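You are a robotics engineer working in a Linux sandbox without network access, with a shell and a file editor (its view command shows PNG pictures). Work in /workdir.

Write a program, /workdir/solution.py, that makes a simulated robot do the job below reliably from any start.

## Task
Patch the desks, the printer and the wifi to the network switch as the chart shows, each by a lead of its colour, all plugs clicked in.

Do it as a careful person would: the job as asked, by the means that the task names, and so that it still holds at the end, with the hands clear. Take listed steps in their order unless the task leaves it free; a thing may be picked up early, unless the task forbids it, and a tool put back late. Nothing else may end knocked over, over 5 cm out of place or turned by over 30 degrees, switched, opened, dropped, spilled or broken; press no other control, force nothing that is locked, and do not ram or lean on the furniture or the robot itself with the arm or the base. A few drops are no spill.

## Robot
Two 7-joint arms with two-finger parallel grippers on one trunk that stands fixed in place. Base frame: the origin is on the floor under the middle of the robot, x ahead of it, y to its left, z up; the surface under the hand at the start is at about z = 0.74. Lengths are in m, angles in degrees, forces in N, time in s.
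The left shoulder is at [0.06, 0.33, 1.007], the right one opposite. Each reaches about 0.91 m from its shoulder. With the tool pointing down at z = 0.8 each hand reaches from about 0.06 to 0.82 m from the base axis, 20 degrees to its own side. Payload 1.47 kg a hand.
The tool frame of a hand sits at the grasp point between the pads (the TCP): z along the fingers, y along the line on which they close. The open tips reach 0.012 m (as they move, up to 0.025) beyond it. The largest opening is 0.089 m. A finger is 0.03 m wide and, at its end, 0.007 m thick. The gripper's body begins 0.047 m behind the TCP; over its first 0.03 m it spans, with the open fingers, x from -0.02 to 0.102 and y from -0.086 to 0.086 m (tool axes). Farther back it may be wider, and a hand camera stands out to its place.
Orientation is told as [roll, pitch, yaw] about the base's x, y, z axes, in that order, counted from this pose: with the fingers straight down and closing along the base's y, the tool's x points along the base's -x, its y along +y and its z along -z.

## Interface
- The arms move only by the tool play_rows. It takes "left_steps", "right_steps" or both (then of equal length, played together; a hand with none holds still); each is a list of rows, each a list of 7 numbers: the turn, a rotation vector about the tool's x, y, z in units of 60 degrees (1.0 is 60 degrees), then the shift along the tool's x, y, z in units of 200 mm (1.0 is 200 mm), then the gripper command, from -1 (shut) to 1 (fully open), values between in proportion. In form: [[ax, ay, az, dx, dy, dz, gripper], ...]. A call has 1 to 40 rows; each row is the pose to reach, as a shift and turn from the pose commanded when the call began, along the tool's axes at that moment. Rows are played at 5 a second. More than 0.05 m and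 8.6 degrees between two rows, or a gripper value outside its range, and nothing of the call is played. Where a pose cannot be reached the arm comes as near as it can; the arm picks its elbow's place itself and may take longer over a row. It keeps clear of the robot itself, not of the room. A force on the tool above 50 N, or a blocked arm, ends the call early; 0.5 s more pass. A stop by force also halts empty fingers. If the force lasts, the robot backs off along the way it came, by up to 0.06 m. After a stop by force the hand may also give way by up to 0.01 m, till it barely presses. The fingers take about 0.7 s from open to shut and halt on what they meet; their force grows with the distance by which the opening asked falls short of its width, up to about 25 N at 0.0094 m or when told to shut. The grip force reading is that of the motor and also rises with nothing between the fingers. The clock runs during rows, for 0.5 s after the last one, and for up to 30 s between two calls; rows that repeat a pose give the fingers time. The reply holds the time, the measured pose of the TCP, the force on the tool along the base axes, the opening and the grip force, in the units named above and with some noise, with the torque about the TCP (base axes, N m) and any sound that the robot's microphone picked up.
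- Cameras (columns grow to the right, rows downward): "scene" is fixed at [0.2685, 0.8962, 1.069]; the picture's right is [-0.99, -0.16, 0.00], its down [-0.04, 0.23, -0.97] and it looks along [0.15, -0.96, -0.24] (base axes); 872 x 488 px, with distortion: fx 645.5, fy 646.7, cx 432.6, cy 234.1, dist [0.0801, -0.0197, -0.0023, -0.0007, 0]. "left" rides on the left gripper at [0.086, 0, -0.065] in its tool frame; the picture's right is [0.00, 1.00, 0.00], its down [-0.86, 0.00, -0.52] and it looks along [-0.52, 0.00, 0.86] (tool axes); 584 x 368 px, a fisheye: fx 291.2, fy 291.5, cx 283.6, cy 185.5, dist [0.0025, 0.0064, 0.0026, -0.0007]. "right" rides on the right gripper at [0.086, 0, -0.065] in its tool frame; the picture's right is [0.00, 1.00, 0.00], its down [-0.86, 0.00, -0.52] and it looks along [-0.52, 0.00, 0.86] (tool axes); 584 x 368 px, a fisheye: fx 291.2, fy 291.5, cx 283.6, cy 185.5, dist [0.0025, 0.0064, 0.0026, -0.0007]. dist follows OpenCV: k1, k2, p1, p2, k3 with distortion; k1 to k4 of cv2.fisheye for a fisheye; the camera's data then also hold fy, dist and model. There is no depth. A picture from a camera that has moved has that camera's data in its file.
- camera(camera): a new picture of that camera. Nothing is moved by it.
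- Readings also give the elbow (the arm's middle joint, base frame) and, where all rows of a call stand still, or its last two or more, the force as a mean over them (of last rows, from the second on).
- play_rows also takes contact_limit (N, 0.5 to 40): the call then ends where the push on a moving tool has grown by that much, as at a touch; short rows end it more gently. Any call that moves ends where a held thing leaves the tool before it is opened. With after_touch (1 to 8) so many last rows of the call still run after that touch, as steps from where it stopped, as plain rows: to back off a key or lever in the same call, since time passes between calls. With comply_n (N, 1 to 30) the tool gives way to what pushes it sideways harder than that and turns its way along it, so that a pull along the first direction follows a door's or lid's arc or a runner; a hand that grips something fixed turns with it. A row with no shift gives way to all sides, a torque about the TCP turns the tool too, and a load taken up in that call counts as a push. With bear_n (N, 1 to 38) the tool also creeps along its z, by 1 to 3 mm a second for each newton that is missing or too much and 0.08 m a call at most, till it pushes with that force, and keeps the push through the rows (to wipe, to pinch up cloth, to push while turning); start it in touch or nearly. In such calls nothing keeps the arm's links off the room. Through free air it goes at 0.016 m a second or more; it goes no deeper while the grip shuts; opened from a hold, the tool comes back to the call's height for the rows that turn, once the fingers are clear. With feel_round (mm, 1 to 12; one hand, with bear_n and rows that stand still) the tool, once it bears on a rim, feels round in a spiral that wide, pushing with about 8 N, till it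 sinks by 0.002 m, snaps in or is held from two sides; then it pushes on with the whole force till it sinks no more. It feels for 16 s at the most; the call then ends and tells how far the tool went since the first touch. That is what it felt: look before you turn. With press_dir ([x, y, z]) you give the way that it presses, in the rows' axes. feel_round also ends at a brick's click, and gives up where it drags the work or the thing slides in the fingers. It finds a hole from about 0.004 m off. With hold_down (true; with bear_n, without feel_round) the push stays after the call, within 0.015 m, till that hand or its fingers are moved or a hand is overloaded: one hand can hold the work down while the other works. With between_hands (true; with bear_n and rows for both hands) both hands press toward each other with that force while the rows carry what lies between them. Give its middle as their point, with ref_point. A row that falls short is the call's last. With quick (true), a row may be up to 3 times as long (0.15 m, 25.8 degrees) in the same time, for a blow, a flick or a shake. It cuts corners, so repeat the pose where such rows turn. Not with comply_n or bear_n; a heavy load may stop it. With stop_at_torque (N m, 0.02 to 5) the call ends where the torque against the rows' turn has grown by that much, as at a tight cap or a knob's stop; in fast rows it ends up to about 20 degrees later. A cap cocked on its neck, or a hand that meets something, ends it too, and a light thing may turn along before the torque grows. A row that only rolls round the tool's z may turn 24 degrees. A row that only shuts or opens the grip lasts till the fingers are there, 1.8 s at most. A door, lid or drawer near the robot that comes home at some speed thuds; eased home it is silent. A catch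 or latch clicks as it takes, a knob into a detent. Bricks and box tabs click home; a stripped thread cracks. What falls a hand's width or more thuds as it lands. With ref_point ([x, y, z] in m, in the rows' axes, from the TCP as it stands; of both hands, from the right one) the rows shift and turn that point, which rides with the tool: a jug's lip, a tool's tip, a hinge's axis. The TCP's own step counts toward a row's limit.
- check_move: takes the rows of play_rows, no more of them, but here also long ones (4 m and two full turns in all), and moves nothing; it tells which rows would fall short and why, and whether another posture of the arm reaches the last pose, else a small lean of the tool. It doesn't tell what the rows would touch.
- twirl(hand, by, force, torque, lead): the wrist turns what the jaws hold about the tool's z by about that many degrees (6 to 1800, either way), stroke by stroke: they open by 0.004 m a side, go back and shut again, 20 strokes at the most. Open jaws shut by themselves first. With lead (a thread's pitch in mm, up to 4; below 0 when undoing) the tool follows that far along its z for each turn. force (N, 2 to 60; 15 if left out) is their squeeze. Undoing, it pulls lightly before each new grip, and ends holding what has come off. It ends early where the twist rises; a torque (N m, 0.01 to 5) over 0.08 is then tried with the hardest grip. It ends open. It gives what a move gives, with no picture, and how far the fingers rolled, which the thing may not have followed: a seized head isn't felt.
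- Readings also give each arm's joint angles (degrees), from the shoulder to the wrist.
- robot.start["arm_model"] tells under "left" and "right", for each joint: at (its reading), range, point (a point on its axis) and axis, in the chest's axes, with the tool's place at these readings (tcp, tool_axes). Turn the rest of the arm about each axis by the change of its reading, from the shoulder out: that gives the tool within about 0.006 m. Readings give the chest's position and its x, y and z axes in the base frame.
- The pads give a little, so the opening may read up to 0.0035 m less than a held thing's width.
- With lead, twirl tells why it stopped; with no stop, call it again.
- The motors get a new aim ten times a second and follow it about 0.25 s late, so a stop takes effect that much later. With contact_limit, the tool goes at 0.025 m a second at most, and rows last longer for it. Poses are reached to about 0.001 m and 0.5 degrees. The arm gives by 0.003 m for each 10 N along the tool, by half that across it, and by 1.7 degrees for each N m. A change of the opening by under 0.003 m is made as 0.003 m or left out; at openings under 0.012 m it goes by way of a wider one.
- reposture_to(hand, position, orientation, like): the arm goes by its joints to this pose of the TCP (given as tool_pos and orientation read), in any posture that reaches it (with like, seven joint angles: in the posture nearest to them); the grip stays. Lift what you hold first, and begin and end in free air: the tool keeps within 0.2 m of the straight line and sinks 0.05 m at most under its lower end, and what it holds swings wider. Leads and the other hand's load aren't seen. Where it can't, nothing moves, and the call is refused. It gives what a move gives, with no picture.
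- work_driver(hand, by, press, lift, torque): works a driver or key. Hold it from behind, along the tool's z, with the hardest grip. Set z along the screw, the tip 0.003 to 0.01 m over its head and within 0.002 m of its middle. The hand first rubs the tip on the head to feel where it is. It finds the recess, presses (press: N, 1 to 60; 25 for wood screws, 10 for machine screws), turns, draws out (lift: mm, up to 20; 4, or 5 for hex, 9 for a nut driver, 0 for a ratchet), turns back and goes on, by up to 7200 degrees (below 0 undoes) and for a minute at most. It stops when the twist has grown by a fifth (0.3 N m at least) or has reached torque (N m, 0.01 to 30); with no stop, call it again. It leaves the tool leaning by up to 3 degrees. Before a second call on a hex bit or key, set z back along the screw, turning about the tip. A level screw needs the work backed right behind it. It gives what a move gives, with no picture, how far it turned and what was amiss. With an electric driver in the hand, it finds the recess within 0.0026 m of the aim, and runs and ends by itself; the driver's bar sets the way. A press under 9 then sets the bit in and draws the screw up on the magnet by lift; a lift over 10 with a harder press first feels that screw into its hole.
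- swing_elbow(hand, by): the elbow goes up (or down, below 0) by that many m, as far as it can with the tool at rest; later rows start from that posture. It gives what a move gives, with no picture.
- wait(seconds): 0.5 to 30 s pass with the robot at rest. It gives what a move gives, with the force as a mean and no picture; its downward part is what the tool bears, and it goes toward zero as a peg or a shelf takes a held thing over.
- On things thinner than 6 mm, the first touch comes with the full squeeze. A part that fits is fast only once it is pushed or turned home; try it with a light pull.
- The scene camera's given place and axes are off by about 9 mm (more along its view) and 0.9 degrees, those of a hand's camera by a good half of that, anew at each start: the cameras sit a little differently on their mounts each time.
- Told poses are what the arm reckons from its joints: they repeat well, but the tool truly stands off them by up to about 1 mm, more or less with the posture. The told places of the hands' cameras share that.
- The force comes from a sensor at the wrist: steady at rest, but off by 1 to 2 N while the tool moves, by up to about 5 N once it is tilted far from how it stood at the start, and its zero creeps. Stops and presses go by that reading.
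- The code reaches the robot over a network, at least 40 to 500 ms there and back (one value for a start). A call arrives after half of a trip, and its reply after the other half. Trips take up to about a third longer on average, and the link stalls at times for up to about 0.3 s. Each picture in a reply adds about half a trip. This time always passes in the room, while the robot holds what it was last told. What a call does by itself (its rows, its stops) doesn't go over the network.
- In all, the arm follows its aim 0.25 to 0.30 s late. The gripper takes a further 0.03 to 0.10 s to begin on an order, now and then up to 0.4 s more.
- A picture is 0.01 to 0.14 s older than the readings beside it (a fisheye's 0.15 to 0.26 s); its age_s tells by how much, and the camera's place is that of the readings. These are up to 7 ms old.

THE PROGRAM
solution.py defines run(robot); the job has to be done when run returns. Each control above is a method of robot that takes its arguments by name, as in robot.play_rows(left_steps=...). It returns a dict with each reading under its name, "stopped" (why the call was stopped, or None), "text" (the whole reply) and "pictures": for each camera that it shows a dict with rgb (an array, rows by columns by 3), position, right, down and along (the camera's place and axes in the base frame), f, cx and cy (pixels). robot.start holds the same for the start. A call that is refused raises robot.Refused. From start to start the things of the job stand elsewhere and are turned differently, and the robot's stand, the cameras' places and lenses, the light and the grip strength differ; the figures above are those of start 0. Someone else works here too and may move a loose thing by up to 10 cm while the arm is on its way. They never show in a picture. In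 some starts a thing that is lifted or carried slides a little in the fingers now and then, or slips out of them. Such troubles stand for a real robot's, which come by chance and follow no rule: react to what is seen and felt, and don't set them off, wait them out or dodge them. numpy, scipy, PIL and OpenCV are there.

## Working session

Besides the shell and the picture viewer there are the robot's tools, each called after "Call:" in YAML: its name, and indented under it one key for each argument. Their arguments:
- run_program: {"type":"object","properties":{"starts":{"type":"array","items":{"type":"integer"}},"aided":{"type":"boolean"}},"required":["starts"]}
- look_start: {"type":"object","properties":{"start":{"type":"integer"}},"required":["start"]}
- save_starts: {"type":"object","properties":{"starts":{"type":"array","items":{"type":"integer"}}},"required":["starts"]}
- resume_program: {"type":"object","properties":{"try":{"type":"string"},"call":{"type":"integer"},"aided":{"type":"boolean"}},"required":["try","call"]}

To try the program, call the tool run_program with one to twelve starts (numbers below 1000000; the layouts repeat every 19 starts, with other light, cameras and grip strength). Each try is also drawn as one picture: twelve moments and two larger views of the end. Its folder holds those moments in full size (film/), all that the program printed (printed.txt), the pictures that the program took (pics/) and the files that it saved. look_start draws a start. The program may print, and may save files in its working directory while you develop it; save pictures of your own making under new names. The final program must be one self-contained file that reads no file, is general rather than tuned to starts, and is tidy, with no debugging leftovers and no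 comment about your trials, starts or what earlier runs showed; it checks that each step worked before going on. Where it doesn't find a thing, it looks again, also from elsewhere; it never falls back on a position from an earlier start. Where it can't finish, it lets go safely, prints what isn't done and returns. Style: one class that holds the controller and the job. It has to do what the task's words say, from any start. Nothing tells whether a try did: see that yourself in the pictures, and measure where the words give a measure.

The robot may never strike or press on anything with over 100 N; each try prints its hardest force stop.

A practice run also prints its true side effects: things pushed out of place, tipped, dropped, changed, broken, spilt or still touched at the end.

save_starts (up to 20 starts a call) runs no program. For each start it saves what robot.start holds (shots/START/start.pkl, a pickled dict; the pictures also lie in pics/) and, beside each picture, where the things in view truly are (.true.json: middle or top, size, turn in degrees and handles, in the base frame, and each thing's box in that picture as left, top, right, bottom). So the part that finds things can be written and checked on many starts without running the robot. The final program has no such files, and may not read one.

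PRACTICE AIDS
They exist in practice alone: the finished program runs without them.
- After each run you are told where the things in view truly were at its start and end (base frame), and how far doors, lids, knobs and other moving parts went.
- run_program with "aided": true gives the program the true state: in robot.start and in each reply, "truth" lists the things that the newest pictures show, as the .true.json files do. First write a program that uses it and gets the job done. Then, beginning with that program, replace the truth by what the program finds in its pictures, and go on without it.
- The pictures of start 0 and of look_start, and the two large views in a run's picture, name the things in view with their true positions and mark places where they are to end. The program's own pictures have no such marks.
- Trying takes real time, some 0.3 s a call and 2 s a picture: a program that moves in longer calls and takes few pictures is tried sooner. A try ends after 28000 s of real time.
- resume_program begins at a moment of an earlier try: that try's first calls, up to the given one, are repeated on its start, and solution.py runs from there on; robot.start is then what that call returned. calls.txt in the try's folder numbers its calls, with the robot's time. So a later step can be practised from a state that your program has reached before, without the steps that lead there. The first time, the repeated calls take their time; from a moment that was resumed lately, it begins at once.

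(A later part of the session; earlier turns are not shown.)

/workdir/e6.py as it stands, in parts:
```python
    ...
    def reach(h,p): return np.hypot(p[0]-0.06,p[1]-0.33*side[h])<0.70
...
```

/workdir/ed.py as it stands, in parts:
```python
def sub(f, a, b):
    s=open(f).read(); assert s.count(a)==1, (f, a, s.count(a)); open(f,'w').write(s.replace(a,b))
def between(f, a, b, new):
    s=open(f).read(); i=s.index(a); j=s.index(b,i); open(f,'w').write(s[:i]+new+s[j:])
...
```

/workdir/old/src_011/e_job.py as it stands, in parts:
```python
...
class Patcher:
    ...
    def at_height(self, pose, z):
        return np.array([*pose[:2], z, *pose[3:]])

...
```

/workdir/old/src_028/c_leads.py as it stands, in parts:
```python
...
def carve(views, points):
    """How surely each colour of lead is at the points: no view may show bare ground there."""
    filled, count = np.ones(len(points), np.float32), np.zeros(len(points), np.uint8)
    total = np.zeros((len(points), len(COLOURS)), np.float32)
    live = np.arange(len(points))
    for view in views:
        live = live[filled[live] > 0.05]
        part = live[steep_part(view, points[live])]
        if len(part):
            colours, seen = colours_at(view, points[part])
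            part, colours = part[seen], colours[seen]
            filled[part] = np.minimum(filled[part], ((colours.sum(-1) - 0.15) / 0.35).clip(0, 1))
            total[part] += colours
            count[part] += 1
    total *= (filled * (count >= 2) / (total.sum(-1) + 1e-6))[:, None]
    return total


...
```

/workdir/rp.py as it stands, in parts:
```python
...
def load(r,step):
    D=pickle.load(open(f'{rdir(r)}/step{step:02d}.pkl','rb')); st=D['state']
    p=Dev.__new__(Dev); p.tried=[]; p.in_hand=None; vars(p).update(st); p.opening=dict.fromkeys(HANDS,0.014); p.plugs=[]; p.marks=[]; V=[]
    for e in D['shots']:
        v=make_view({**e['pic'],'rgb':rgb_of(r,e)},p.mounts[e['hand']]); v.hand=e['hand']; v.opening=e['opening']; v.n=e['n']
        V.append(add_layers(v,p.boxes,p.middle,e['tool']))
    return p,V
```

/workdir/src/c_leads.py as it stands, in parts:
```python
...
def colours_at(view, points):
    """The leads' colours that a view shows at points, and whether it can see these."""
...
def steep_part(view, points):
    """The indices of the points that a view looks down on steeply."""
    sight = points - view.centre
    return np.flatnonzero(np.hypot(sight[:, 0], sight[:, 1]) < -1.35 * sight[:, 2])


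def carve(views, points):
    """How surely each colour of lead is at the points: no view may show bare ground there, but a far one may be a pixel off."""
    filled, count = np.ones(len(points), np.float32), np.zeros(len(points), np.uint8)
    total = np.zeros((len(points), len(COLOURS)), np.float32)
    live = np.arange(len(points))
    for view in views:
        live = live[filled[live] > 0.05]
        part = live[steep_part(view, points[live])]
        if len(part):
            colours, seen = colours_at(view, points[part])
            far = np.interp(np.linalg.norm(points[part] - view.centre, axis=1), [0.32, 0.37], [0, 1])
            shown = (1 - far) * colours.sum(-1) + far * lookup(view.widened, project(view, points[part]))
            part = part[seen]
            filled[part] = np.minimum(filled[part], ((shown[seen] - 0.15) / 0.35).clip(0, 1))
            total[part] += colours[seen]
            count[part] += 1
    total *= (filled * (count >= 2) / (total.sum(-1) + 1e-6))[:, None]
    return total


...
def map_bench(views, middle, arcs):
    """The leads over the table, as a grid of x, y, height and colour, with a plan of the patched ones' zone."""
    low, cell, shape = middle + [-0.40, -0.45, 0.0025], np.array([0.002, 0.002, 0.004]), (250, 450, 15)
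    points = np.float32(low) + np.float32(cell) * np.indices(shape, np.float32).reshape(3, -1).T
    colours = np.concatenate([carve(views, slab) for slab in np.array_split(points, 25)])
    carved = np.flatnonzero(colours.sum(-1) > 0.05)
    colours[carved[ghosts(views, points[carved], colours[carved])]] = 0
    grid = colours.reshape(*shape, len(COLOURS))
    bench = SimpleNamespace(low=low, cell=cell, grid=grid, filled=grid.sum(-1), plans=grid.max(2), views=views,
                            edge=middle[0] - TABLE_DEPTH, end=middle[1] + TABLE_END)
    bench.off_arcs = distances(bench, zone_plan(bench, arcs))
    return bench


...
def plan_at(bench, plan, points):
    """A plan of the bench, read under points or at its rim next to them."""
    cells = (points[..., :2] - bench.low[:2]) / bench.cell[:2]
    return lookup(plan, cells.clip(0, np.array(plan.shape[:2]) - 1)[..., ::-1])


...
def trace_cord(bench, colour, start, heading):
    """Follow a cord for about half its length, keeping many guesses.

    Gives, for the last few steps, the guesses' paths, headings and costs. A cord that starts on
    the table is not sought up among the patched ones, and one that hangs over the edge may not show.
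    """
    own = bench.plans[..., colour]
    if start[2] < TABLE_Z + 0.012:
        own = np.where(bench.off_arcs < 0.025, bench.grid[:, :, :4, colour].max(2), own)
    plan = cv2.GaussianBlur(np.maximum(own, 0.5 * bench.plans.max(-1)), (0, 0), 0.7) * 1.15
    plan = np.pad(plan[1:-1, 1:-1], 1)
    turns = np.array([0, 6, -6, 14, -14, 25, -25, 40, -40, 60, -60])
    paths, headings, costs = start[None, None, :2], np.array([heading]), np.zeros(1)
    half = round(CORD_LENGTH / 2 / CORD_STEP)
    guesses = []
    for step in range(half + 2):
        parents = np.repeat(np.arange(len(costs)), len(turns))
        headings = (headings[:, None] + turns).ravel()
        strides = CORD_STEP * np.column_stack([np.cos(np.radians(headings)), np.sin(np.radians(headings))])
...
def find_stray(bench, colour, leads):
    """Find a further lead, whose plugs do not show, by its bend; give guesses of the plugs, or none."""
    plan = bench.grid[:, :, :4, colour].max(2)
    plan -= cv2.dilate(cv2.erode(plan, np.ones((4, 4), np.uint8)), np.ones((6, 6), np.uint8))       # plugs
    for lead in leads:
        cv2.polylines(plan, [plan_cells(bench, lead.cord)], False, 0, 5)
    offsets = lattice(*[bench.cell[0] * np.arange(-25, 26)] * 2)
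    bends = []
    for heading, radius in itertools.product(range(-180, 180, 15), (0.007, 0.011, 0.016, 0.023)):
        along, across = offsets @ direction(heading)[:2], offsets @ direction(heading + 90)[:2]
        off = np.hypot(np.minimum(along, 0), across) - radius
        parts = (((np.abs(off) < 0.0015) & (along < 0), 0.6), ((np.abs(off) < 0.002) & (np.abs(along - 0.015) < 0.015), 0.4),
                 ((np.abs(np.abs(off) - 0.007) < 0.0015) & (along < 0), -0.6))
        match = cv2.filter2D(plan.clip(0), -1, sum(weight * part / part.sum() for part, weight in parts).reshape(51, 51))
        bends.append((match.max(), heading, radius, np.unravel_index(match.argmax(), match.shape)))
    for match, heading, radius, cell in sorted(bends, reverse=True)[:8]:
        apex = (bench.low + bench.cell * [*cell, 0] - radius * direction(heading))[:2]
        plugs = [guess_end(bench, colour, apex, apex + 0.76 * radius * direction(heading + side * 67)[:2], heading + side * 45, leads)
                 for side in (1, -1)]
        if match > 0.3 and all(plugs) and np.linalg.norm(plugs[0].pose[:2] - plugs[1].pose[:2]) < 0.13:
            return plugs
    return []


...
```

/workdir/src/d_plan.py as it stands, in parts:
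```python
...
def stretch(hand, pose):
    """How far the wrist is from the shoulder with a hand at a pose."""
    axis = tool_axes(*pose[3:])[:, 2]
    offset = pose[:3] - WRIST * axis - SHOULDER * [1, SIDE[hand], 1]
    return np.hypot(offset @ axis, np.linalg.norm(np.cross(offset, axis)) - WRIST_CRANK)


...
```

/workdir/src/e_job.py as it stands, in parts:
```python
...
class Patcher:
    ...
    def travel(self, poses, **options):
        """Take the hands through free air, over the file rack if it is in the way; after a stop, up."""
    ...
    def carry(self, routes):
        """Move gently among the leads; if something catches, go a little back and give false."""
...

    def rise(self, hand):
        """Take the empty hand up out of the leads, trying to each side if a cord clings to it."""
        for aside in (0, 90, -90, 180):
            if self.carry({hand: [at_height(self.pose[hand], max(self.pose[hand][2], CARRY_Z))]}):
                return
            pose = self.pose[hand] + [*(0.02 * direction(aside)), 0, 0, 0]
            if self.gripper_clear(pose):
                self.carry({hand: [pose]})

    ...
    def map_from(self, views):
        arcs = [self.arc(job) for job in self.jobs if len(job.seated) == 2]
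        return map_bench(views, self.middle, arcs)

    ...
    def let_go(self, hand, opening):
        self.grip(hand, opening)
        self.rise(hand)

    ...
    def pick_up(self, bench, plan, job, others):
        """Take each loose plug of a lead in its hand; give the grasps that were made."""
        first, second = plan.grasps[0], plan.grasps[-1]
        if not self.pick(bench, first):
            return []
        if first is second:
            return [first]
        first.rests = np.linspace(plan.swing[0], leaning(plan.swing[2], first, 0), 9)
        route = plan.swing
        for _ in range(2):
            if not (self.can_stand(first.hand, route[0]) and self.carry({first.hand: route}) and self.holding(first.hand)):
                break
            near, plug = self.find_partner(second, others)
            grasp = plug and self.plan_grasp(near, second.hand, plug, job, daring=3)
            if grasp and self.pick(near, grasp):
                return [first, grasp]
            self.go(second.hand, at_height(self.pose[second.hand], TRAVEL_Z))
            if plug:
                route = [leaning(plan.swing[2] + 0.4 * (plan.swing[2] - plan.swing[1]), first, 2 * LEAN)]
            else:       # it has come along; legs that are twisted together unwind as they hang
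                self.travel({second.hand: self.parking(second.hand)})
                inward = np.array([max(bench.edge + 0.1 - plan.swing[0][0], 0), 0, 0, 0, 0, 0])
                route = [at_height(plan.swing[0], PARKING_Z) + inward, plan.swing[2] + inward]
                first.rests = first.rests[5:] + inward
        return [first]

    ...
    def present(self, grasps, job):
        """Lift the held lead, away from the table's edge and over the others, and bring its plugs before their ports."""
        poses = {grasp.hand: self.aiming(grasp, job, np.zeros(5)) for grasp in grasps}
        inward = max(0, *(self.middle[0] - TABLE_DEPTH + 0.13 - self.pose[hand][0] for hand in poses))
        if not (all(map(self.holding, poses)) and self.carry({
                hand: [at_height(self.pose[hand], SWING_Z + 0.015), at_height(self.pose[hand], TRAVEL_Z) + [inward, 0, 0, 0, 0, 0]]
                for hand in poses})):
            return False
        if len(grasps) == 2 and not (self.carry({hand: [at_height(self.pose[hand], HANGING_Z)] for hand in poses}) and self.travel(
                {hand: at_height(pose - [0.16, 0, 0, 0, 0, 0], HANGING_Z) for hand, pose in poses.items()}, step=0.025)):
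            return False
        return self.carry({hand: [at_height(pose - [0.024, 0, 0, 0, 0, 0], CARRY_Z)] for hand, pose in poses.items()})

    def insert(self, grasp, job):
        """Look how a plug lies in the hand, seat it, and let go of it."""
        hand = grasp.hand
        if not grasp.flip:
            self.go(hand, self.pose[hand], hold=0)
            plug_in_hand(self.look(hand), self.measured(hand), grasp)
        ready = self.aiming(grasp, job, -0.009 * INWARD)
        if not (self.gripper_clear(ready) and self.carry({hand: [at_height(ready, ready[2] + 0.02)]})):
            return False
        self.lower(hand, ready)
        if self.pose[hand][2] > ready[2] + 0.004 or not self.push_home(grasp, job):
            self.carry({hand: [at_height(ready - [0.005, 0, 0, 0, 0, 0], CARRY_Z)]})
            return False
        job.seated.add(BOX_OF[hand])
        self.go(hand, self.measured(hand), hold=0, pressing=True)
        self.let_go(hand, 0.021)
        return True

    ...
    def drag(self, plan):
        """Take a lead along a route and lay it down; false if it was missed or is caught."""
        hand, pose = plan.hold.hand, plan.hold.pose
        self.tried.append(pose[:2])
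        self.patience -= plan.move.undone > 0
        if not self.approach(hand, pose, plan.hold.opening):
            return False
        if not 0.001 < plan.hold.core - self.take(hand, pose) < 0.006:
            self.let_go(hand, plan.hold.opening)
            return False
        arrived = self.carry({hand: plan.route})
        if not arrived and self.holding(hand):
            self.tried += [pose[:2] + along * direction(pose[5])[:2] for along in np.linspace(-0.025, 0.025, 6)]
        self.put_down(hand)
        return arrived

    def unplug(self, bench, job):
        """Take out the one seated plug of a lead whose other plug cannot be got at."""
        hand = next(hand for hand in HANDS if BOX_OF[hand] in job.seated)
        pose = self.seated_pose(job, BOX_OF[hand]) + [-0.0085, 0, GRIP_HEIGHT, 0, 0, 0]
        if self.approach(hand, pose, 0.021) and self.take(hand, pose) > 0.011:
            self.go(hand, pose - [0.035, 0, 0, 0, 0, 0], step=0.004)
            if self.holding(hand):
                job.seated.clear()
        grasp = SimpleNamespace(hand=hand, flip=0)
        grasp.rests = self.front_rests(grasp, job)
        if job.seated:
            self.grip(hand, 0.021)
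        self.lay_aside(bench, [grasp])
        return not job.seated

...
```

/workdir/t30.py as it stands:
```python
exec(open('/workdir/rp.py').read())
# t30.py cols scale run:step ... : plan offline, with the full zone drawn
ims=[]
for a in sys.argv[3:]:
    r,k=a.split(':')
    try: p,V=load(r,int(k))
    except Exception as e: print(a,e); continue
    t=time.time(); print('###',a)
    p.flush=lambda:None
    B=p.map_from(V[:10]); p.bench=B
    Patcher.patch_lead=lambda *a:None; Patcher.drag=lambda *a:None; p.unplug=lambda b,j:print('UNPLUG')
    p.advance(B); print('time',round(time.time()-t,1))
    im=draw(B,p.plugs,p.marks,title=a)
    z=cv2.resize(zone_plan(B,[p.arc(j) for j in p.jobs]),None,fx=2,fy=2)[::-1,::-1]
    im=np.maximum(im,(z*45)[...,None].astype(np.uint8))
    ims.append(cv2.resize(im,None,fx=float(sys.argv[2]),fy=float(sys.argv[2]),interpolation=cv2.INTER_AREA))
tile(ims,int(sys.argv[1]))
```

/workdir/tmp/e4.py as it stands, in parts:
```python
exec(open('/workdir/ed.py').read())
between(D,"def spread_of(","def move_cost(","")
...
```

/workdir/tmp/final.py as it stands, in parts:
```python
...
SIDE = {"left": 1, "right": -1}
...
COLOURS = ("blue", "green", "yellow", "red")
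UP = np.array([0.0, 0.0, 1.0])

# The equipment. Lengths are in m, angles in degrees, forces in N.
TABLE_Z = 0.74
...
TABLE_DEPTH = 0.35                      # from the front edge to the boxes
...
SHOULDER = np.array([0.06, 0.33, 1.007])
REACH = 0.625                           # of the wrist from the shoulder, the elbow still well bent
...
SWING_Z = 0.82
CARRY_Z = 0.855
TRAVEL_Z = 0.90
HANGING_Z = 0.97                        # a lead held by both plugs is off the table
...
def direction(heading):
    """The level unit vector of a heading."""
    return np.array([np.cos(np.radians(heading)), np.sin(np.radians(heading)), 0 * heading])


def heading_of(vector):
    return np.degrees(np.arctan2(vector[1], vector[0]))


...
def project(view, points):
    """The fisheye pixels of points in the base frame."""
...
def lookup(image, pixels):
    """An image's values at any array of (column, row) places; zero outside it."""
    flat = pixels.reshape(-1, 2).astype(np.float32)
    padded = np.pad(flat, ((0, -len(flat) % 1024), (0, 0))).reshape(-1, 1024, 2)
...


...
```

```bash
cd /workdir && awk '/== step 29 /,/== step 30 /' runs/030_start112/out.txt | grep -v "^  lead" | tail -32 | cut -c1-330; echo; awk '/== step 20 /,/== step 21 /' runs/030_start112/out.txt | tail -30 | cut -c1-330
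```

```text
      #1237 t=2168.5 l n=4 cl=4 p=[0.6053, 0.4052, 0.8996] o=[20.2, 0.1, 147.9] F=[-0.3, 0.1, -0.1] w=0.0145 J=[-5, 31, -11, 86, 19, 80, -54] ez=1.23
      #1237 t=2168.5 r n=4 cl=4 p=[0.4782, 0.2299, 0.8998] o=[0.0, -0.3, -95.7] F=[-1.1, 0.1, -0.2] w=0.0145 J=[42, 59, 30, 42, -26, 84, -23] ez=1.12
      #1238 t=2171.9 l n=4 cl=4 p=[0.6049, 0.4049, 0.9705] o=[20.1, 0.2, 147.9] F=[-0.3, -0.2, -0.2] w=0.0145 J=[-6, 28, -11, 78, 18, 90, -51] ez=1.24
      #1238 t=2171.9 r n=4 cl=4 p=[0.4764, 0.2287, 0.9519] o=[0.2, 0.2, -95.6] F=[-1.1, -0.2, -0.2] w=0.0145 J=[49, 64, 25, 22, -23, 96, -27] ez=1.09 right hand out of reach, approached as far as the arm can: row 4 (row 4: the arm is stretched; short by 0.018 m and 0.0 degrees)
      #1239 t=2173.1 l n=2 cl=None p=[0.6046, 0.405, 0.9508] o=[20.2, 0.1, 147.8] F=[-0.6, 0.0, 0.1] w=0.0145 J=[-6, 29, -11, 80, 19, 87, -52] ez=1.24
      #1239 t=2173.1 r n=2 cl=None p=[0.4775, 0.229, 0.9314] o=[0.2, 0.0, -96.0] F=[-1.3, -0.4, -0.3] w=0.0145 J=[45, 59, 25, 36, -22, 88, -24] ez=1.12
  < present False
  > lay_aside B ({hand=left flip=180 pose=[0.5853 0.4059 0.7694 0.0 0.0 148.2] opening=0.0280 back=0.0085 pitch=0 cost=0.4668 ahead=0.0080 below=0.0234 rests=[0.5733 0.4066 0.8200 0.0 0.0 148.2 0.6 0.4 0.8 0.0 0.0 148.2 0.6 0.4 0.8 0.0 0.0 148.2 0.6 0.4 0.8 0.0 0.0 148.2 0.6 0.4 0.8 0.0 0.0 148.2 0.6 0.4 0.8 0.0 0.0 148.2 0.6 0.
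      #1240 t=2174.9 l n=2 cl=4 p=[0.6047, 0.4052, 0.9699] o=[20.1, 0.2, 147.9] F=[-0.4, -0.2, 0.0] w=0.0145 J=[-6, 28, -11, 78, 18, 90, -51] ez=1.24
      #1240 t=2174.9 r n=2 cl=4 p=[0.4759, 0.2288, 0.9521] o=[0.4, 0.1, -95.8] F=[-1.3, -0.4, 0.0] w=0.0145 J=[50, 65, 20, 19, -18, 96, -28] ez=1.08 right hand out of reach, approached as far as the arm can: row 2 (row 2: the arm is stretched; short by 0.018 m and 0.0 degrees)
      #1241 t=2176.3 l n=2 cl=None p=[0.6048, 0.4048, 0.9502] o=[20.2, 0.1, 147.8] F=[-0.3, -0.1, 0.1] w=0.0145 J=[-6, 29, -11, 80, 19, 87, -52] ez=1.24
      #1241 t=2176.3 r n=2 cl=None p=[0.4779, 0.2288, 0.9323] o=[0.0, -0.1, -95.9] F=[-1.2, -0.6, 0.4] w=0.0145 J=[47, 59, 20, 34, -17, 89, -26] ez=1.11
      #1242 t=2182.3 l n=7 cl=4 p=[0.5731, 0.4056, 0.8205] o=[0.1, 0.2, 148.5] F=[-0.6, -0.2, 0.2] w=0.0145 J=[4, 21, -13, 116, 7, 44, -45] ez=1.26
      #1242 t=2182.3 r n=7 cl=4 p=[0.4471, 0.2317, 0.8196] o=[0.0, -0.2, -95.9] F=[-1.8, -0.2, 0.4] w=0.0145 J=[44, 54, 20, 63, -18, 66, -21] ez=1.14
  > put_down left 
      #1243 t=2186.3 l n=16 cl=3 p=[0.5734, 0.4061, 0.7692] o=[0.2, 0.2, 148.5] F=[-0.2, -0.1, 0.7] w=0.0145 J=[3, 27, -11, 117, 9, 37, -46] ez=1.24 stopped in row 16 (left hand): the force on the tool changed by as much as was asked; the commanded pose now lies on the row's line, as far along as t
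      #1244 t=2187.1 l n=1 cl=None p=[0.5734, 0.4064, 0.7704] o=[0.2, 0.2, 148.5] F=[-0.4, -0.1, 0.2] w=0.0145 J=[3, 27, -12, 117, 9, 37, -46] ez=1.24
      #1245 t=2188.1 l n=1 cl=None p=[0.5734, 0.4064, 0.7704] o=[0.2, 0.2, 148.5] F=[-0.2, -0.1, 0.3] w=0.0244 J=[3, 27, -12, 117, 9, 37, -46] ez=1.24
      #1246 t=2189.5 l n=1 cl=4 p=[0.5732, 0.4066, 0.7881] o=[0.1, 0.2, 148.5] F=[-0.6, -0.1, 0.4] w=0.0244 J=[3, 25, -12, 117, 8, 39, -46] ez=1.25
      #1247 t=2190.5 l n=1 cl=None p=[0.5732, 0.4066, 0.788] o=[0.2, 0.2, 148.5] F=[-0.5, -0.1, 0.3] w=0.0545 J=[3, 25, -12, 117, 8, 39, -46] ez=1.25
      #1248 t=2193.8 l n=4 cl=4 p=[0.573, 0.4066, 0.8551] o=[0.1, 0.2, 148.5] F=[-0.4, -0.1, 0.1] w=0.0545 J=[4, 17, -13, 115, 6, 48, -44] ez=1.27
  < put_down None
  > put_down right 
      #1249 t=2197.9 r n=16 cl=3 p=[0.447, 0.2314, 0.7687] o=[0.0, -0.2, -95.9] F=[-1.1, 0.2, 0.6] w=0.0145 J=[44, 58, 19, 64, -19, 61, -20] ez=1.12 stopped in row 16 (right hand): the force on the tool changed by as much as was asked; the commanded pose now lies on the row's line, as far along as 
      #1250 t=2198.7 r n=1 cl=None p=[0.4469, 0.2314, 0.7696] o=[0.0, -0.2, -95.9] F=[-1.1, -0.3, 0.0] w=0.0145 J=[44, 58, 19, 64, -19, 61, -20] ez=1.12
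      #1251 t=2199.8 r n=1 cl=None p=[0.4469, 0.2314, 0.7697] o=[0.0, -0.2, -95.9] F=[-1.2, -0.1, 0.3] w=0.0244 J=[44, 58, 19, 64, -19, 61, -20] ez=1.12
      #1252 t=2201.1 r n=1 cl=4 p=[0.447, 0.2313, 0.7878] o=[0.0, -0.1, -95.9] F=[-1.1, -0.2, 0.4] w=0.0244 J=[44, 56, 19, 64, -18, 63, -20] ez=1.13
      #1253 t=2202.3 r n=1 cl=None p=[0.447, 0.2313, 0.7877] o=[0.0, -0.2, -95.9] F=[-1.2, -0.3, 0.2] w=0.0545 J=[44, 56, 19, 64, -18, 63, -20] ez=1.13
      #1254 t=2205.6 r n=4 cl=4 p=[0.4466, 0.2315, 0.8547] o=[0.0, -0.1, -95.9] F=[-1.2, 0.0, 0.4] w=0.0545 J=[44, 52, 20, 61, -17, 70, -21] ez=1.15
  < put_down None
  < lay_aside None
== step 30 call 1254 t=2205.6 real=3113 cpu=371 seated=14

      #805 t=1448.7 r n=3 cl=None p=[0.5708, 0.1496, 0.9175] o=[0.0, -0.1, 23.2] F=[-1.0, 0.1, -0.2] w=0.0145 J=[34, 60, 27, 36, -24, 87, -153] ez=1.11
  < present False
  > lay_aside B ({hand=left flip=0 pose=[0.4865 0.1858 0.7692 0.0 0.0 29.4] opening=0.0280 back=0.0085 pitch=0 cost=0.0083 ahead=0.0078 below=0.0244 rests=[0.4752 0.1816 0.8200 0.0 0.0 29.4 0.5 0.2 0.8 0.0 0.0 31.6 0.5 0.2 0.8 0.0 0.0 33.8 0.4 0.2 0.8 0.0 0.0 35.9 0.4 0.2 0.8 0.0 0.0 38.1 0.4 0.2 0.8 0.0 0.0 40.3 0.4 0.2 0.8 0.0
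      #806 t=1450.6 l n=3 cl=4 p=[0.4791, 0.2715, 0.9585] o=[-20.0, 0.0, 46.8] F=[-0.1, -0.1, -0.1] w=0.0145 J=[9, -18, -6, 142, 16, 42, -141] ez=1.30
      #806 t=1450.6 r n=3 cl=4 p=[0.5692, 0.1479, 0.9431] o=[-0.1, -0.1, 23.2] F=[-0.9, 0.0, -0.3] w=0.0145 J=[39, 64, 22, 23, -20, 94, -156] ez=1.09 right hand out of reach, approached as far as the arm can: row 2 (row 2: the arm is stretched; short by 0.01 m and 0.0 degrees)
      #807 t=1452.0 l n=3 cl=None p=[0.478, 0.2715, 0.9375] o=[-20.0, 0.0, 46.8] F=[-0.5, -0.2, 0.0] w=0.0145 J=[10, -17, -6, 145, 18, 38, -142] ez=1.30
      #807 t=1452.0 r n=3 cl=None p=[0.5699, 0.1497, 0.923] o=[-0.1, -0.1, 23.2] F=[-1.2, -0.3, -0.2] w=0.0145 J=[33, 61, 33, 34, -29, 89, -152] ez=1.11
      #808 t=1455.9 l n=8 cl=4 p=[0.4772, 0.2292, 0.8809] o=[-10.5, 0.2, 38.4] F=[-1.6, 1.1, 0.1] w=0.0145 J=[13, -5, -2, 141, 11, 37, -139] ez=1.30
      #808 t=1455.9 r n=8 cl=4 p=[0.5369, 0.1466, 0.8713] o=[0.1, 0.0, 23.2] F=[0.3, -1.3, -0.7] w=0.0145 J=[26, 52, 35, 63, -28, 73, -146] ez=1.15 stopped in row 5 (left hand): the force on the tool changed by as much as was asked (hand on the other arm); the commanded pose now lies on the row's 
      #809 t=1457.1 l n=3 cl=None p=[0.4776, 0.2407, 0.898] o=[-12.4, 0.1, 40.4] F=[-0.3, -0.1, 0.0] w=0.0145 J=[12, -8, -3, 141, 12, 38, -140] ez=1.31
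      #809 t=1457.1 r n=3 cl=None p=[0.5471, 0.1483, 0.8891] o=[0.0, -0.1, 23.3] F=[-0.8, -0.2, -0.4] w=0.0145 J=[27, 54, 35, 56, -28, 77, -147] ez=1.15
  > put_down left 
      #810 t=1461.8 l n=20 cl=3 p=[0.4784, 0.2408, 0.8184] o=[-13.0, 0.2, 40.4] F=[0.0, -0.2, 0.1] w=0.0145 J=[13, 2, -2, 145, 21, 24, -148] ez=1.30
      #811 t=1465.3 l n=15 cl=3 p=[0.4787, 0.2403, 0.7714] o=[-12.9, 0.2, 40.4] F=[-0.4, 0.1, 0.6] w=0.0145 J=[12, 11, 0, 145, 30, 16, -155] ez=1.28 stopped in row 15 (left hand): the force on the tool changed by as much as was asked; the commanded pose now lies on the row's line, as far along as t
      #812 t=1466.1 l n=1 cl=None p=[0.4778, 0.2399, 0.7723] o=[-13.0, 0.2, 40.4] F=[-0.3, -0.2, -0.1] w=0.0145 J=[12, 10, 0, 145, 29, 16, -155] ez=1.29
      #813 t=1467.2 l n=1 cl=None p=[0.4788, 0.2403, 0.7725] o=[-13.0, 0.2, 40.4] F=[-0.2, 0.0, 0.2] w=0.0244 J=[12, 11, 0, 145, 29, 16, -155] ez=1.28
      #814 t=1468.5 l n=1 cl=4 p=[0.4779, 0.2398, 0.7901] o=[-12.9, 0.2, 40.3] F=[-0.4, 0.0, 0.2] w=0.0244 J=[13, 7, -1, 145, 26, 19, -152] ez=1.29
      #815 t=1469.7 l n=1 cl=None p=[0.4778, 0.2397, 0.79] o=[-13.0, 0.2, 40.3] F=[-0.4, 0.0, 0.1] w=0.0545 J=[12, 7, -1, 145, 26, 19, -152] ez=1.29
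      #816 t=1473.0 l n=4 cl=4 p=[0.478, 0.2405, 0.8554] o=[-13.0, 0.1, 40.4] F=[-0.3, 0.0, 0.2] w=0.0545 J=[12, -3, -2, 144, 16, 30, -144] ez=1.30
  < put_down None
  > put_down right 
      #817 t=1474.2 r n=20 cl=3 p=[0.5478, 0.1474, 0.8841] o=[0.0, 0.0, 23.2] F=[0.1, -1.3, -0.1] w=0.0145 J=[27, 54, 35, 57, -28, 77, -147] ez=1.14 stopped in row 3 (right hand): the force on the tool changed by as much as was asked (hand on the other arm); the commanded pose now lies on the row's
      #818 t=1475.1 r n=1 cl=None p=[0.5476, 0.1481, 0.8852] o=[0.0, -0.1, 23.3] F=[-0.4, -0.6, 0.1] w=0.0145 J=[27, 54, 35, 57, -28, 76, -147] ez=1.14
      #819 t=1476.1 r n=1 cl=None p=[0.5477, 0.1481, 0.8855] o=[0.1, 0.0, 23.2] F=[-0.1, -0.1, 0.6] w=0.0244 J=[27, 54, 35, 57, -28, 76, -147] ez=1.14 heard: thud
      #820 t=1477.4 r n=1 cl=4 p=[0.5469, 0.1482, 0.9043] o=[0.1, -0.1, 23.3] F=[-0.9, 0.3, 0.3] w=0.0244 J=[27, 53, 35, 55, -28, 79, -148] ez=1.15
      #821 t=1478.7 r n=1 cl=None p=[0.547, 0.1482, 0.904] o=[0.1, -0.1, 23.3] F=[-0.7, 0.0, 0.3] w=0.0545 J=[27, 53, 35, 55, -28, 79, -148] ez=1.15
      #822 t=1479.5 r n=1 cl=4 p=[0.547, 0.1482, 0.904] o=[0.1, -0.1, 23.3] F=[-0.7, 0.1, 0.1] w=0.0545 J=[27, 53, 35, 55, -28, 79, -148] ez=1.15
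  < put_down None
  < lay_aside None
== step 21 call 822 t=1479.5 real=2120 cpu=288 seated=8
```

```bash
cd /workdir && cat mc.py t42.py t44.py; python3 t30.py 1 1.3 030_112:12 | cut -c1-250
```

```text
import sys,cv2,numpy as np
# mc.py cols x0 x1 run:step,step : map crops (pixel columns) -> tmp/a.png
cols,x0,x1=map(int,sys.argv[1:4]); ims=[]
for a in sys.argv[4:]:
    r,st=a.split(':')
    for k in st.split(','):
        for n in range(int(k.split('-')[0]),int(k.split('-')[-1])+1):
            im=cv2.imread(f"/workdir/runs/{r.replace('_','_start')}/map{n:02d}.png")[:,x0:x1].copy(); im[:22,:230]=0; cv2.putText(im,f'{r}:{n}',(4,16),0,0.55,(255,255,255),1)
            ims.append(np.pad(im,((0,2),(0,2),(0,0)),constant_values=90))
while len(ims)%cols: ims.append(ims[0]*0)
im=np.vstack([np.hstack(ims[k:k+cols]) for k in range(0,len(ims),cols)]); s=min(1,1900/im.shape[1])
cv2.imwrite('/workdir/tmp/a.png',cv2.resize(im,None,fx=s,fy=s,interpolation=cv2.INTER_AREA))
exec(open('/workdir/rp.py').read())
# t42.py run:step x y [half] : crops of the survey views round a place
r,k=sys.argv[1].split(':'); p,V=load(r,int(k)); c=np.array([float(sys.argv[2]),float(sys.argv[3]),0.75]); h=int(sys.argv[4]) if len(sys.argv)>4 else 90
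ims=[]
for i,v in enumerate(V):
    u=project(v,c)
    if 0<u[0]<584 and 0<u[1]<368 and np.linalg.norm(v.centre-c)<0.40:
        im=cv2.getRectSubPix(np.uint8(v.rgb)[...,::-1].copy(),(2*h,2*h),tuple(map(float,u))); im=cv2.resize(im,(480,480),interpolation=cv2.INTER_CUBIC); cv2.putText(im,str(i),(5,20),0,0.7,(255,255,255),2); ims.append(im)
tile(ims[:8],4)
exec(open('/workdir/rp.py').read())
import re,io,contextlib
# regression of lead finding against the logs
for r in sys.argv[1:]:
    S=open(rdir(r)+'/out.txt').read().split('== step ')[1:]
    for k,s in enumerate(S[:-1]):
        try: p,V=load(r,k)
        except Exception: continue
        with contextlib.redirect_stdout(io.StringIO()):
            B=p.map_from(V[:10]); p.check_seated(B); L=p.find_leads(B)
        old=re.findall(r'  lead (\w+) .*sure=(\w+)',s)
        o=[]
        for l in L:
            if len(l.plugs)==2 and l.plugs['left'] is not l.plugs['right']:
                a,b=l.plugs.values(); n=len(crossing_places(a.cord[:-8],b.cord[:-8])); c=len(crossings(B,a,b,-8))
                if n: o.append(f'{COLOURS[l.colour][0]}{l.bend[1]:.2f}:{n}/{c}')
        print(r,k,'need',sum(len(j.seated)<2 for j in p.jobs),'old',len(old),sum(x=='True' for _,x in old),'new',len(L),sum(bool(l.sure) for l in L),*o,flush=True)
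### 030_112:12
  under b-0.10/g:46u39 r0.04/g:12u25,12u65,66u32,66u57
  lead green cost=-8.12 pickup=None job=False sure=True l:[0.6185 0.1916 0.7465 0.0 -4.0 11.7]/0.52 r:[0.6254 0.1539 0.7458 0.0 -1.3 11.6]/0.68
  lead green cost=-3.38 pickup=None job=False sure=True l:[0.5796 -0.1931 0.7464 0.0 -3.1 -23.1]/0.69 r:[0.5688 -0.2315 0.7458 0.0 -0.7 -21.8]/0.65
  lead blue cost=-3.18 pickup=None job=False sure=True l:[0.5698 0.3854 0.7458 0.0 0.8 28.7]/0.80 r:[0.4851 0.1194 0.7461 0.0 1.8 -65.3]/0.74
  lead yellow cost=-1.84 pickup=None job=False sure=True l:[0.6879 0.3837 0.7459 0.0 -0.3 -20.8]/0.85 r:[0.6677 0.3425 0.7463 0.0 1.3 -16.5]/0.83
  lead blue cost=6.62 pickup=None job=False sure=True l:[0.5885 -0.0965 0.7469 0.0 -5.0 3.7]/0.75 r:[0.5614 -0.2109 0.7469 0.0 -2.2 -25.4]/0.81
  lead red cost=7.18 pickup=None job=False sure=True l:[0.6254 0.1065 0.7458 0.0 -0.8 11.5]/0.75 r:[0.6326 0.0672 0.7457 0.0 -0.6 10.3]/0.75
  < advance True
  DRAG draw green {hold={hand=left pose=[0.5668 0.0171 0.7737 0.0 0.0 125.7] opening=0.0200 core=0.0080 index=-3 cost=2.0179} route=([0.5668 0.0171 0.7937 0.0 0.0 125.7], [0.4845 -0.0720 0.7937 0.0 0.0 117.1], [0.4025 -0.1618 0.7937 0.0 0.0 108.4]) c
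time 15.0
```

View /workdir/tmp/a.png

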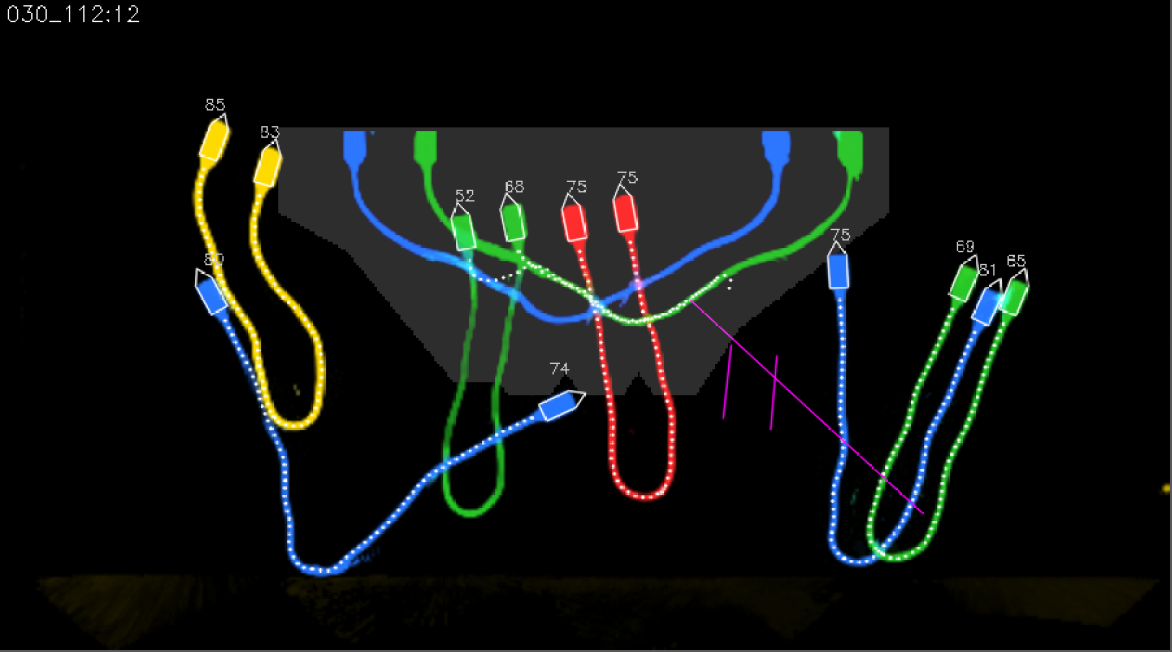

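```bash
cd /workdir && cat > t46.py <<'E'
exec(open('/workdir/rp.py').read())
p,V=load('030_112',12); B=p.map_from(V[:10])
for x in (0.56,0.54,0.52,0.50,0.48,0.46,0.44):
    ys=np.arange(0.14,0.23,0.002); v=plan_at(B,B.plans[...,1],np.c_[np.full(len(ys),x),ys]); k=v.argmax()
    zs=B.low[2]+B.cell[2]*np.arange(3); pts=np.array([[x,ys[k],z] for z in zs],np.float32)
    print(x,round(float(v.max()),2),round(ys[k],3),[ (i,round(float(colours_at(w,pts)[0][0].sum()),2),round(float(np.linalg.norm(w.centre-pts[0])),2)) for i,w in enumerate(V[:10]) if len(steep_part(w,pts)) and colours_at(w,pts)[1][0]])
E
python3 t46.py; python3 t42.py 030_112:12 0.52 0.18 70; grep -n "def colour_shares" -A22 src/*.py
```

```text
0.56 0.81 0.156 [(2, 0.79, 0.34), (3, 0.52, 0.41), (4, 0.82, 0.29), (5, 0.47, 0.35), (7, 0.51, 0.39), (8, 0.7, 0.39), (9, 0.4, 0.48)]
0.54 0.75 0.158 [(2, 0.7, 0.33), (3, 0.49, 0.41), (4, 0.78, 0.29), (5, 0.62, 0.35), (7, 0.49, 0.38), (8, 0.66, 0.39), (9, 0.37, 0.47)]
0.52 0.83 0.162 [(3, 0.54, 0.41), (4, 0.85, 0.29), (5, 0.58, 0.35), (6, 0.79, 0.33), (7, 0.55, 0.38), (8, 0.77, 0.38), (9, 0.42, 0.47)]
0.5 0.83 0.166 [(4, 0.8, 0.3), (5, 0.59, 0.35), (6, 0.8, 0.32), (7, 0.5, 0.37), (8, 0.67, 0.37), (9, 0.41, 0.47)]
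0.48 0.76 0.166 [(4, 0.59, 0.3), (5, 0.56, 0.35), (6, 0.68, 0.31), (7, 0.46, 0.36), (8, 0.52, 0.37), (9, 0.34, 0.46)]
0.46 0.61 0.204 [(4, 0.82, 0.3), (5, 0.53, 0.38), (6, 0.83, 0.3), (7, 0.49, 0.38), (8, 0.73, 0.34), (9, 0.35, 0.49)]
0.44 0.84 0.162 [(4, 0.75, 0.32), (5, 0.63, 0.36), (6, 0.73, 0.3), (7, 0.52, 0.35), (8, 0.63, 0.36), (9, 0.41, 0.46)]
src/b_chart.py:5:def colour_shares(rgb, white):
src/b_chart.py-6-    """For each pixel, how fully it has each of the leads' colours."""
src/b_chart.py-7-    red, green, blue = np.moveaxis(cv2.GaussianBlur(rgb, (0, 0), 0.6) / white.astype(np.float32), -1, 0)
src/b_chart.py-8-    most, least = np.maximum(np.maximum(red, green), blue), np.minimum(np.minimum(red, green), blue)
src/b_chart.py-9-    hue = np.degrees(np.arctan2(0.866 * (green - blue), red - 0.5 * (green + blue)))
src/b_chart.py-10-    nearest = np.abs(wrap(hue[..., None] - np.array([218, 135, 46, 0], np.float32))).argmin(-1)
src/b_chart.py-11-    share = (most - least) / (most + 0.25) / np.array([0.56, 0.46, 0.72, 0.64], np.float32)[nearest]
src/b_chart.py-12-    return np.eye(len(COLOURS), dtype=np.float32)[nearest] * share[..., None]
src/b_chart.py-13-
src/b_chart.py-14-
src/b_chart.py-15-def glyph(patch):
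src/b_chart.py-16-    """Dark print on a light ground, centred and scaled so that prints can be compared."""
src/b_chart.py-17-    ground, ink = np.percentile(patch, 75), np.percentile(patch, 1)
src/b_chart.py-18-    dark = np.clip((ground - patch) / max(ground - ink, 1.0), 0, 1).astype(np.float32)
src/b_chart.py-19-    moments = cv2.moments(np.clip(dark - 0.35, 0, 1))
src/b_chart.py-20-    mass = moments["m00"] + 1e-6
src/b_chart.py-21-    scale = np.sqrt((moments["mu20"] + moments["mu02"]) / mass + 1e-6) / 14
src/b_chart.py-22-    placing = np.array([[scale, 0, moments["m10"] / mass - 32 * scale], [0, scale, moments["m01"] / mass - 32 * scale]])
src/b_chart.py-23-    dark = cv2.warpAffine(dark, placing, (64, 64), flags=cv2.INTER_LINEAR | cv2.WARP_INVERSE_MAP)
src/b_chart.py-24-    dark = cv2.GaussianBlur(dark, (0, 0), 1.0) - cv2.GaussianBlur(dark, (0, 0), 5.0)
src/b_chart.py-25-    return dark.ravel() / (np.linalg.norm(dark) + 1e-6)
src/b_chart.py-26-
src/b_chart.py-27-
```

View /workdir/tmp/a.png

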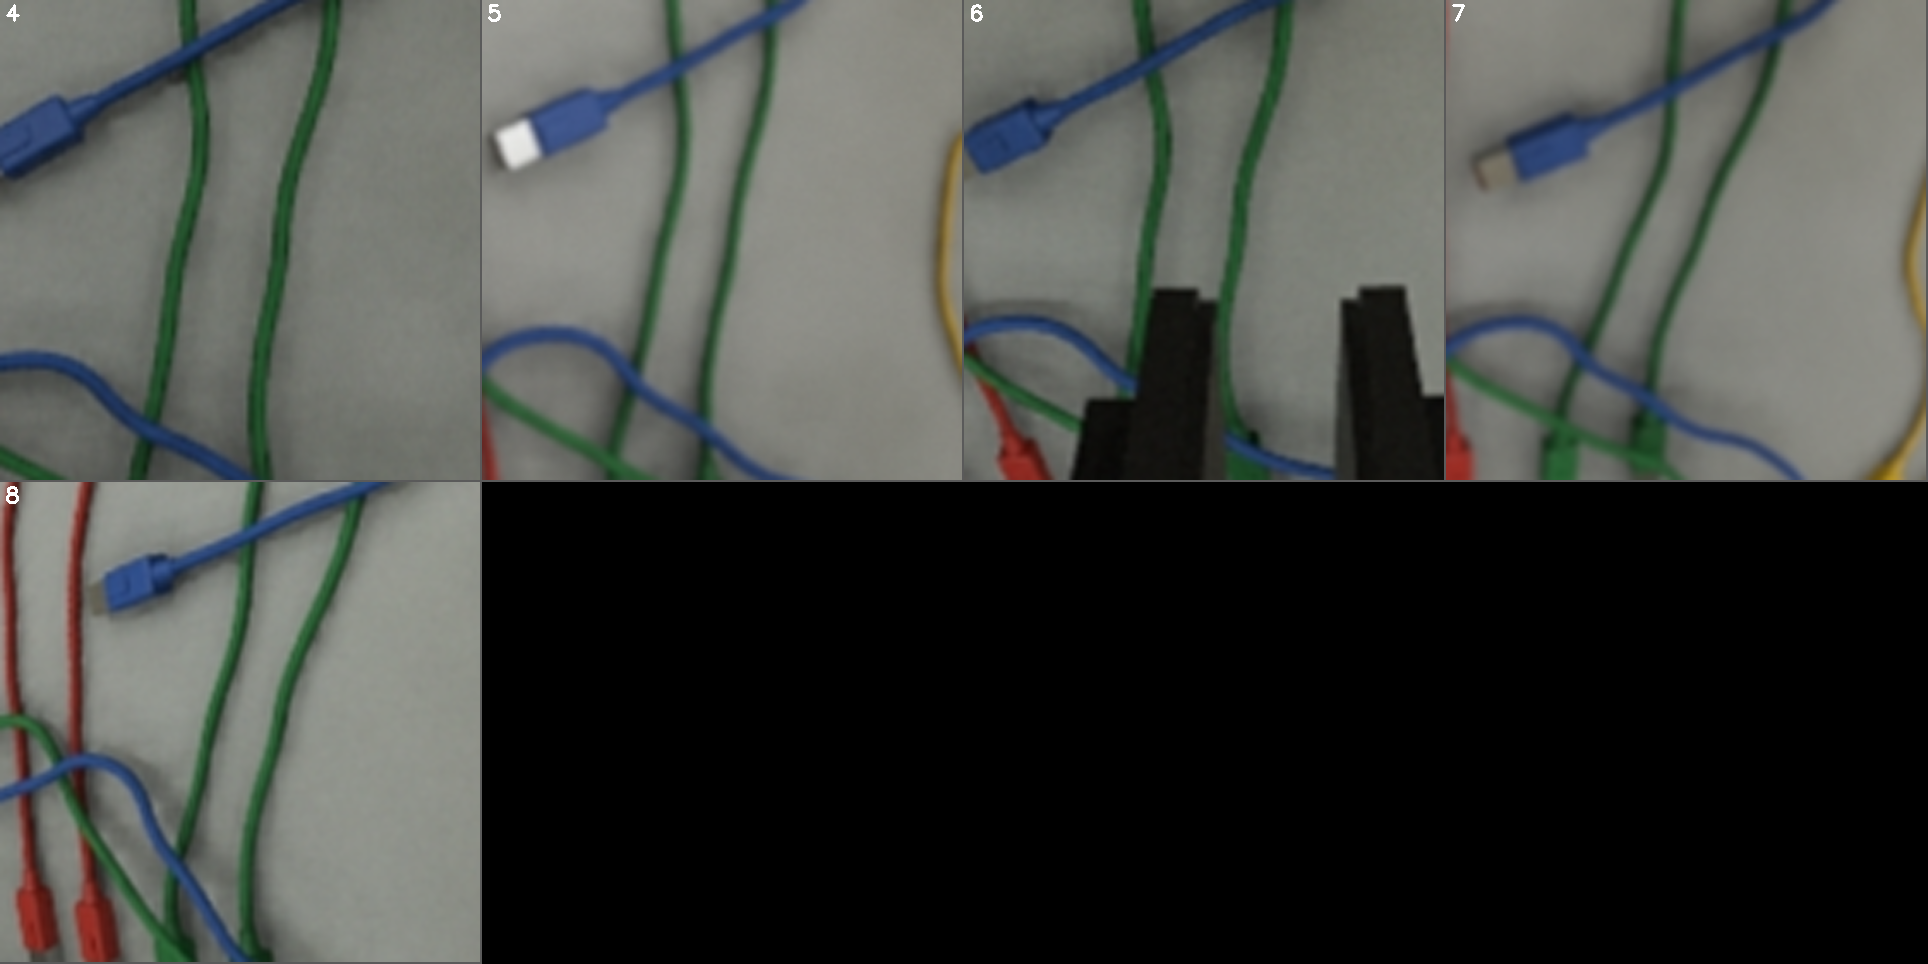

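```bash
cd /workdir && cat > e1.py <<'E'
exec(open('/workdir/ed.py').read())
sub(C,'''no view may show bare ground there, but a far one may be a pixel off."""''','''no view may show bare ground there.

    A far view may be a pixel off, and a cord looks paler in it.
    """''')
sub(C,'''            far = np.interp(np.linalg.norm(points[part] - view.centre, axis=1), [0.32, 0.37], [0, 1])
            shown = (1 - far) * colours.sum(-1) + far * lookup(view.widened, project(view, points[part]))
''','''            distance = np.linalg.norm(points[part] - view.centre, axis=1)
            far = np.interp(distance, [0.32, 0.37], [0, 1])
            shown = (1 - far) * colours.sum(-1) + far * distance / 0.35 * lookup(view.widened, project(view, points[part]))
''')
sub(C,'''    own = bench.plans[..., colour]
    if start[2] < TABLE_Z + 0.012:
        own = np.where(bench.off_arcs < 0.025, bench.grid[:, :, :4, colour].max(2), own)
    plan = cv2.GaussianBlur(np.maximum(own, 0.5 * bench.plans.max(-1)), (0, 0), 0.7) * 1.15
''','''    plans = bench.plans
    if start[2] < TABLE_Z + 0.012:
        plans = np.where(bench.off_arcs[..., None] < 0.025, bench.low_plans, plans)
    plan = cv2.GaussianBlur(np.maximum(plans[..., colour], 0.5 * plans.max(-1)), (0, 0), 0.7) * 1.15
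''')
sub(C,'''plans=grid.max(2), views=views,
                            edge=''','''plans=grid.max(2), low_plans=grid[:, :, :4].max(2),
                            views=views, edge=''')
sub(C,'''plan = bench.grid[:, :, :4, colour].max(2)
    plan -=''','''plan = bench.low_plans[..., colour].copy()
    plan -=''')
# hoisting within reach
sub(E,'''    def rise(self, hand):''','''    def hoist(self, poses, height):
        """Carry the hands to a height over these poses, both nearer to the shoulder of an arm that would not reach."""
        poses, shift = {hand: at_height(pose, height) for hand, pose in poses.items()}, np.zeros(6)
        for hand, pose in poses.items():
            while stretch(hand, pose + shift) > REACH:
                shift[:3] += 0.005 * direction(heading_of(SHOULDER * [1, SIDE[hand], 1] - pose[:3]))
        return self.carry({hand: [pose + shift] for hand, pose in poses.items()})

    def rise(self, hand):''')
between(E,'''        inward = max(0, *(self.middle[0] - TABLE_DEPTH + 0.13''','''        return self.carry({hand: [at_height(pose - [0.024''','''        for height in (SWING_Z + 0.015, TRAVEL_Z, HANGING_Z)[:len(grasps) + 1]:
            inward = (height == TRAVEL_Z) * max(0, *(self.middle[0] - TABLE_DEPTH + 0.13 - self.pose[hand][0] for hand in poses))
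            if not (all(map(self.holding, poses)) and self.hoist({hand: self.pose[hand] + inward * AHEAD for hand in poses}, height)):
                return False
        if len(grasps) == 2 and not self.travel({hand: at_height(pose - 0.16 * AHEAD, HANGING_Z) for hand, pose in poses.items()},
                                                step=0.025):
            return False
''')
sub(E,'''at_height(pose - [0.024, 0, 0, 0, 0, 0], CARRY_Z)''','''at_height(pose - 0.024 * AHEAD, CARRY_Z)''')
sub(E,'''at_height(ready - [0.005, 0, 0, 0, 0, 0], CARRY_Z)''','''at_height(ready - 0.005 * AHEAD, CARRY_Z)''')
sub(E,'''pose - [0.035, 0, 0, 0, 0, 0]''','''pose - 0.035 * AHEAD''')
sub(E,'''np.array([max(bench.edge + 0.1 - plan.swing[0][0], 0), 0, 0, 0, 0, 0])''','''max(bench.edge + 0.1 - plan.swing[0][0], 0) * AHEAD''')
sub(A,'''UP = np.array([0.0, 0.0, 1.0])
''','''UP = np.array([0.0, 0.0, 1.0])
AHEAD, _, HIGHER = np.eye(6)[:3]        # shifts of a pose
''')
import re
s=open(E).read(); s=re.sub(r'\[0, 0, ([0-9.]+), 0, 0, 0\]',r'\1 * HIGHER',s); open(E,'w').write(s)
sub(E,'''            self.let_go(hand, plan.hold.opening)
            return False
''','''            self.tried += [pose[:2]] * 3
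            self.let_go(hand, plan.hold.opening)
            return False
''')
E
cat ed.py; python3 e1.py; grep -n "HIGHER\|AHEAD" src/*.py | cut -c1-170; grep -n "def present" -A14 src/e_job.py; python3 t30.py 1 1.0 030_112:12 | grep -E "###|PATCH|DRAG|Error" | cut -c1-200
```

```text
def sub(f, a, b):
    s=open(f).read(); assert s.count(a)==1, (f, a, s.count(a)); open(f,'w').write(s.replace(a,b))
def between(f, a, b, new):
    s=open(f).read(); i=s.index(a); j=s.index(b,i); open(f,'w').write(s[:i]+new+s[j:])
A,B,C,D,E,Z=['/workdir/src/'+n+'.py' for n in ('a_head','b_chart','c_leads','d_plan','e_job','z_dev')]
src/a_head.py:25:AHEAD, _, HIGHER = np.eye(6)[:3]        # shifts of a pose
src/e_job.py:80:            self.move({hand: [self.pose[hand] + 0.05 * HIGHER] for hand in poses}, step=0.01)
src/e_job.py:126:            self.go(hand, self.pose[hand] + 0.0008 * HIGHER, hold=0)
src/e_job.py:505:        self.carry({hand: [self.pose[hand] + 0.018 * HIGHER]})
src/e_job.py:518:                self.carry({hand: [self.pose[hand] + 0.05 * HIGHER, at_height(start, CARRY_Z)]})
src/e_job.py:580:                inward = max(bench.edge + 0.1 - plan.swing[0][0], 0) * AHEAD
src/e_job.py:638:            if not (all(map(self.holding, poses)) and self.hoist({hand: self.pose[hand] + inward * AHEAD for hand in poses}, height)):
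src/e_job.py:640:        if len(grasps) == 2 and not self.travel({hand: at_height(pose - 0.16 * AHEAD, HANGING_Z) for hand, pose in poses.items()},
src/e_job.py:643:        return self.carry({hand: [at_height(pose - 0.024 * AHEAD, CARRY_Z)] for hand, pose in poses.items()})
src/e_job.py:656:            self.carry({hand: [at_height(ready - 0.005 * AHEAD, CARRY_Z)]})
src/e_job.py:726:            self.go(hand, pose - 0.035 * AHEAD, step=0.004)
633:    def present(self, grasps, job):
634-        """Lift the held lead, away from the table's edge and over the others, and bring its plugs before their ports."""
635-        poses = {grasp.hand: self.aiming(grasp, job, np.zeros(5)) for grasp in grasps}
636-        for height in (SWING_Z + 0.015, TRAVEL_Z, HANGING_Z)[:len(grasps) + 1]:
637-            inward = (height == TRAVEL_Z) * max(0, *(self.middle[0] - TABLE_DEPTH + 0.13 - self.pose[hand][0] for hand in poses))
638-            if not (all(map(self.holding, poses)) and self.hoist({hand: self.pose[hand] + inward * AHEAD for hand in poses}, height)):
639-                return False
640-        if len(grasps) == 2 and not self.travel({hand: at_height(pose - 0.16 * AHEAD, HANGING_Z) for hand, pose in poses.items()},
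641-                                                step=0.025):
642-            return False
643-        return self.carry({hand: [at_height(pose - 0.024 * AHEAD, CARRY_Z)] for hand, pose in poses.items()})
644-
645-    def insert(self, grasp, job):
646-        """Look how a plug lies in the hand, seat it, and let go of it."""
647-        hand = grasp.hand
### 030_112:12
  DRAG swingl yellow {hold={hand=left pose=[0.4910 0.3459 0.7635 0.0 0.0 16.7] opening=0.0140 core=0.0080 index=11 cost=2.6516} route=([0.4910 0.3459 0.8135 0.0 0.0 16.7], [0.4867 0.3561 0.8135 0.0 0.
```

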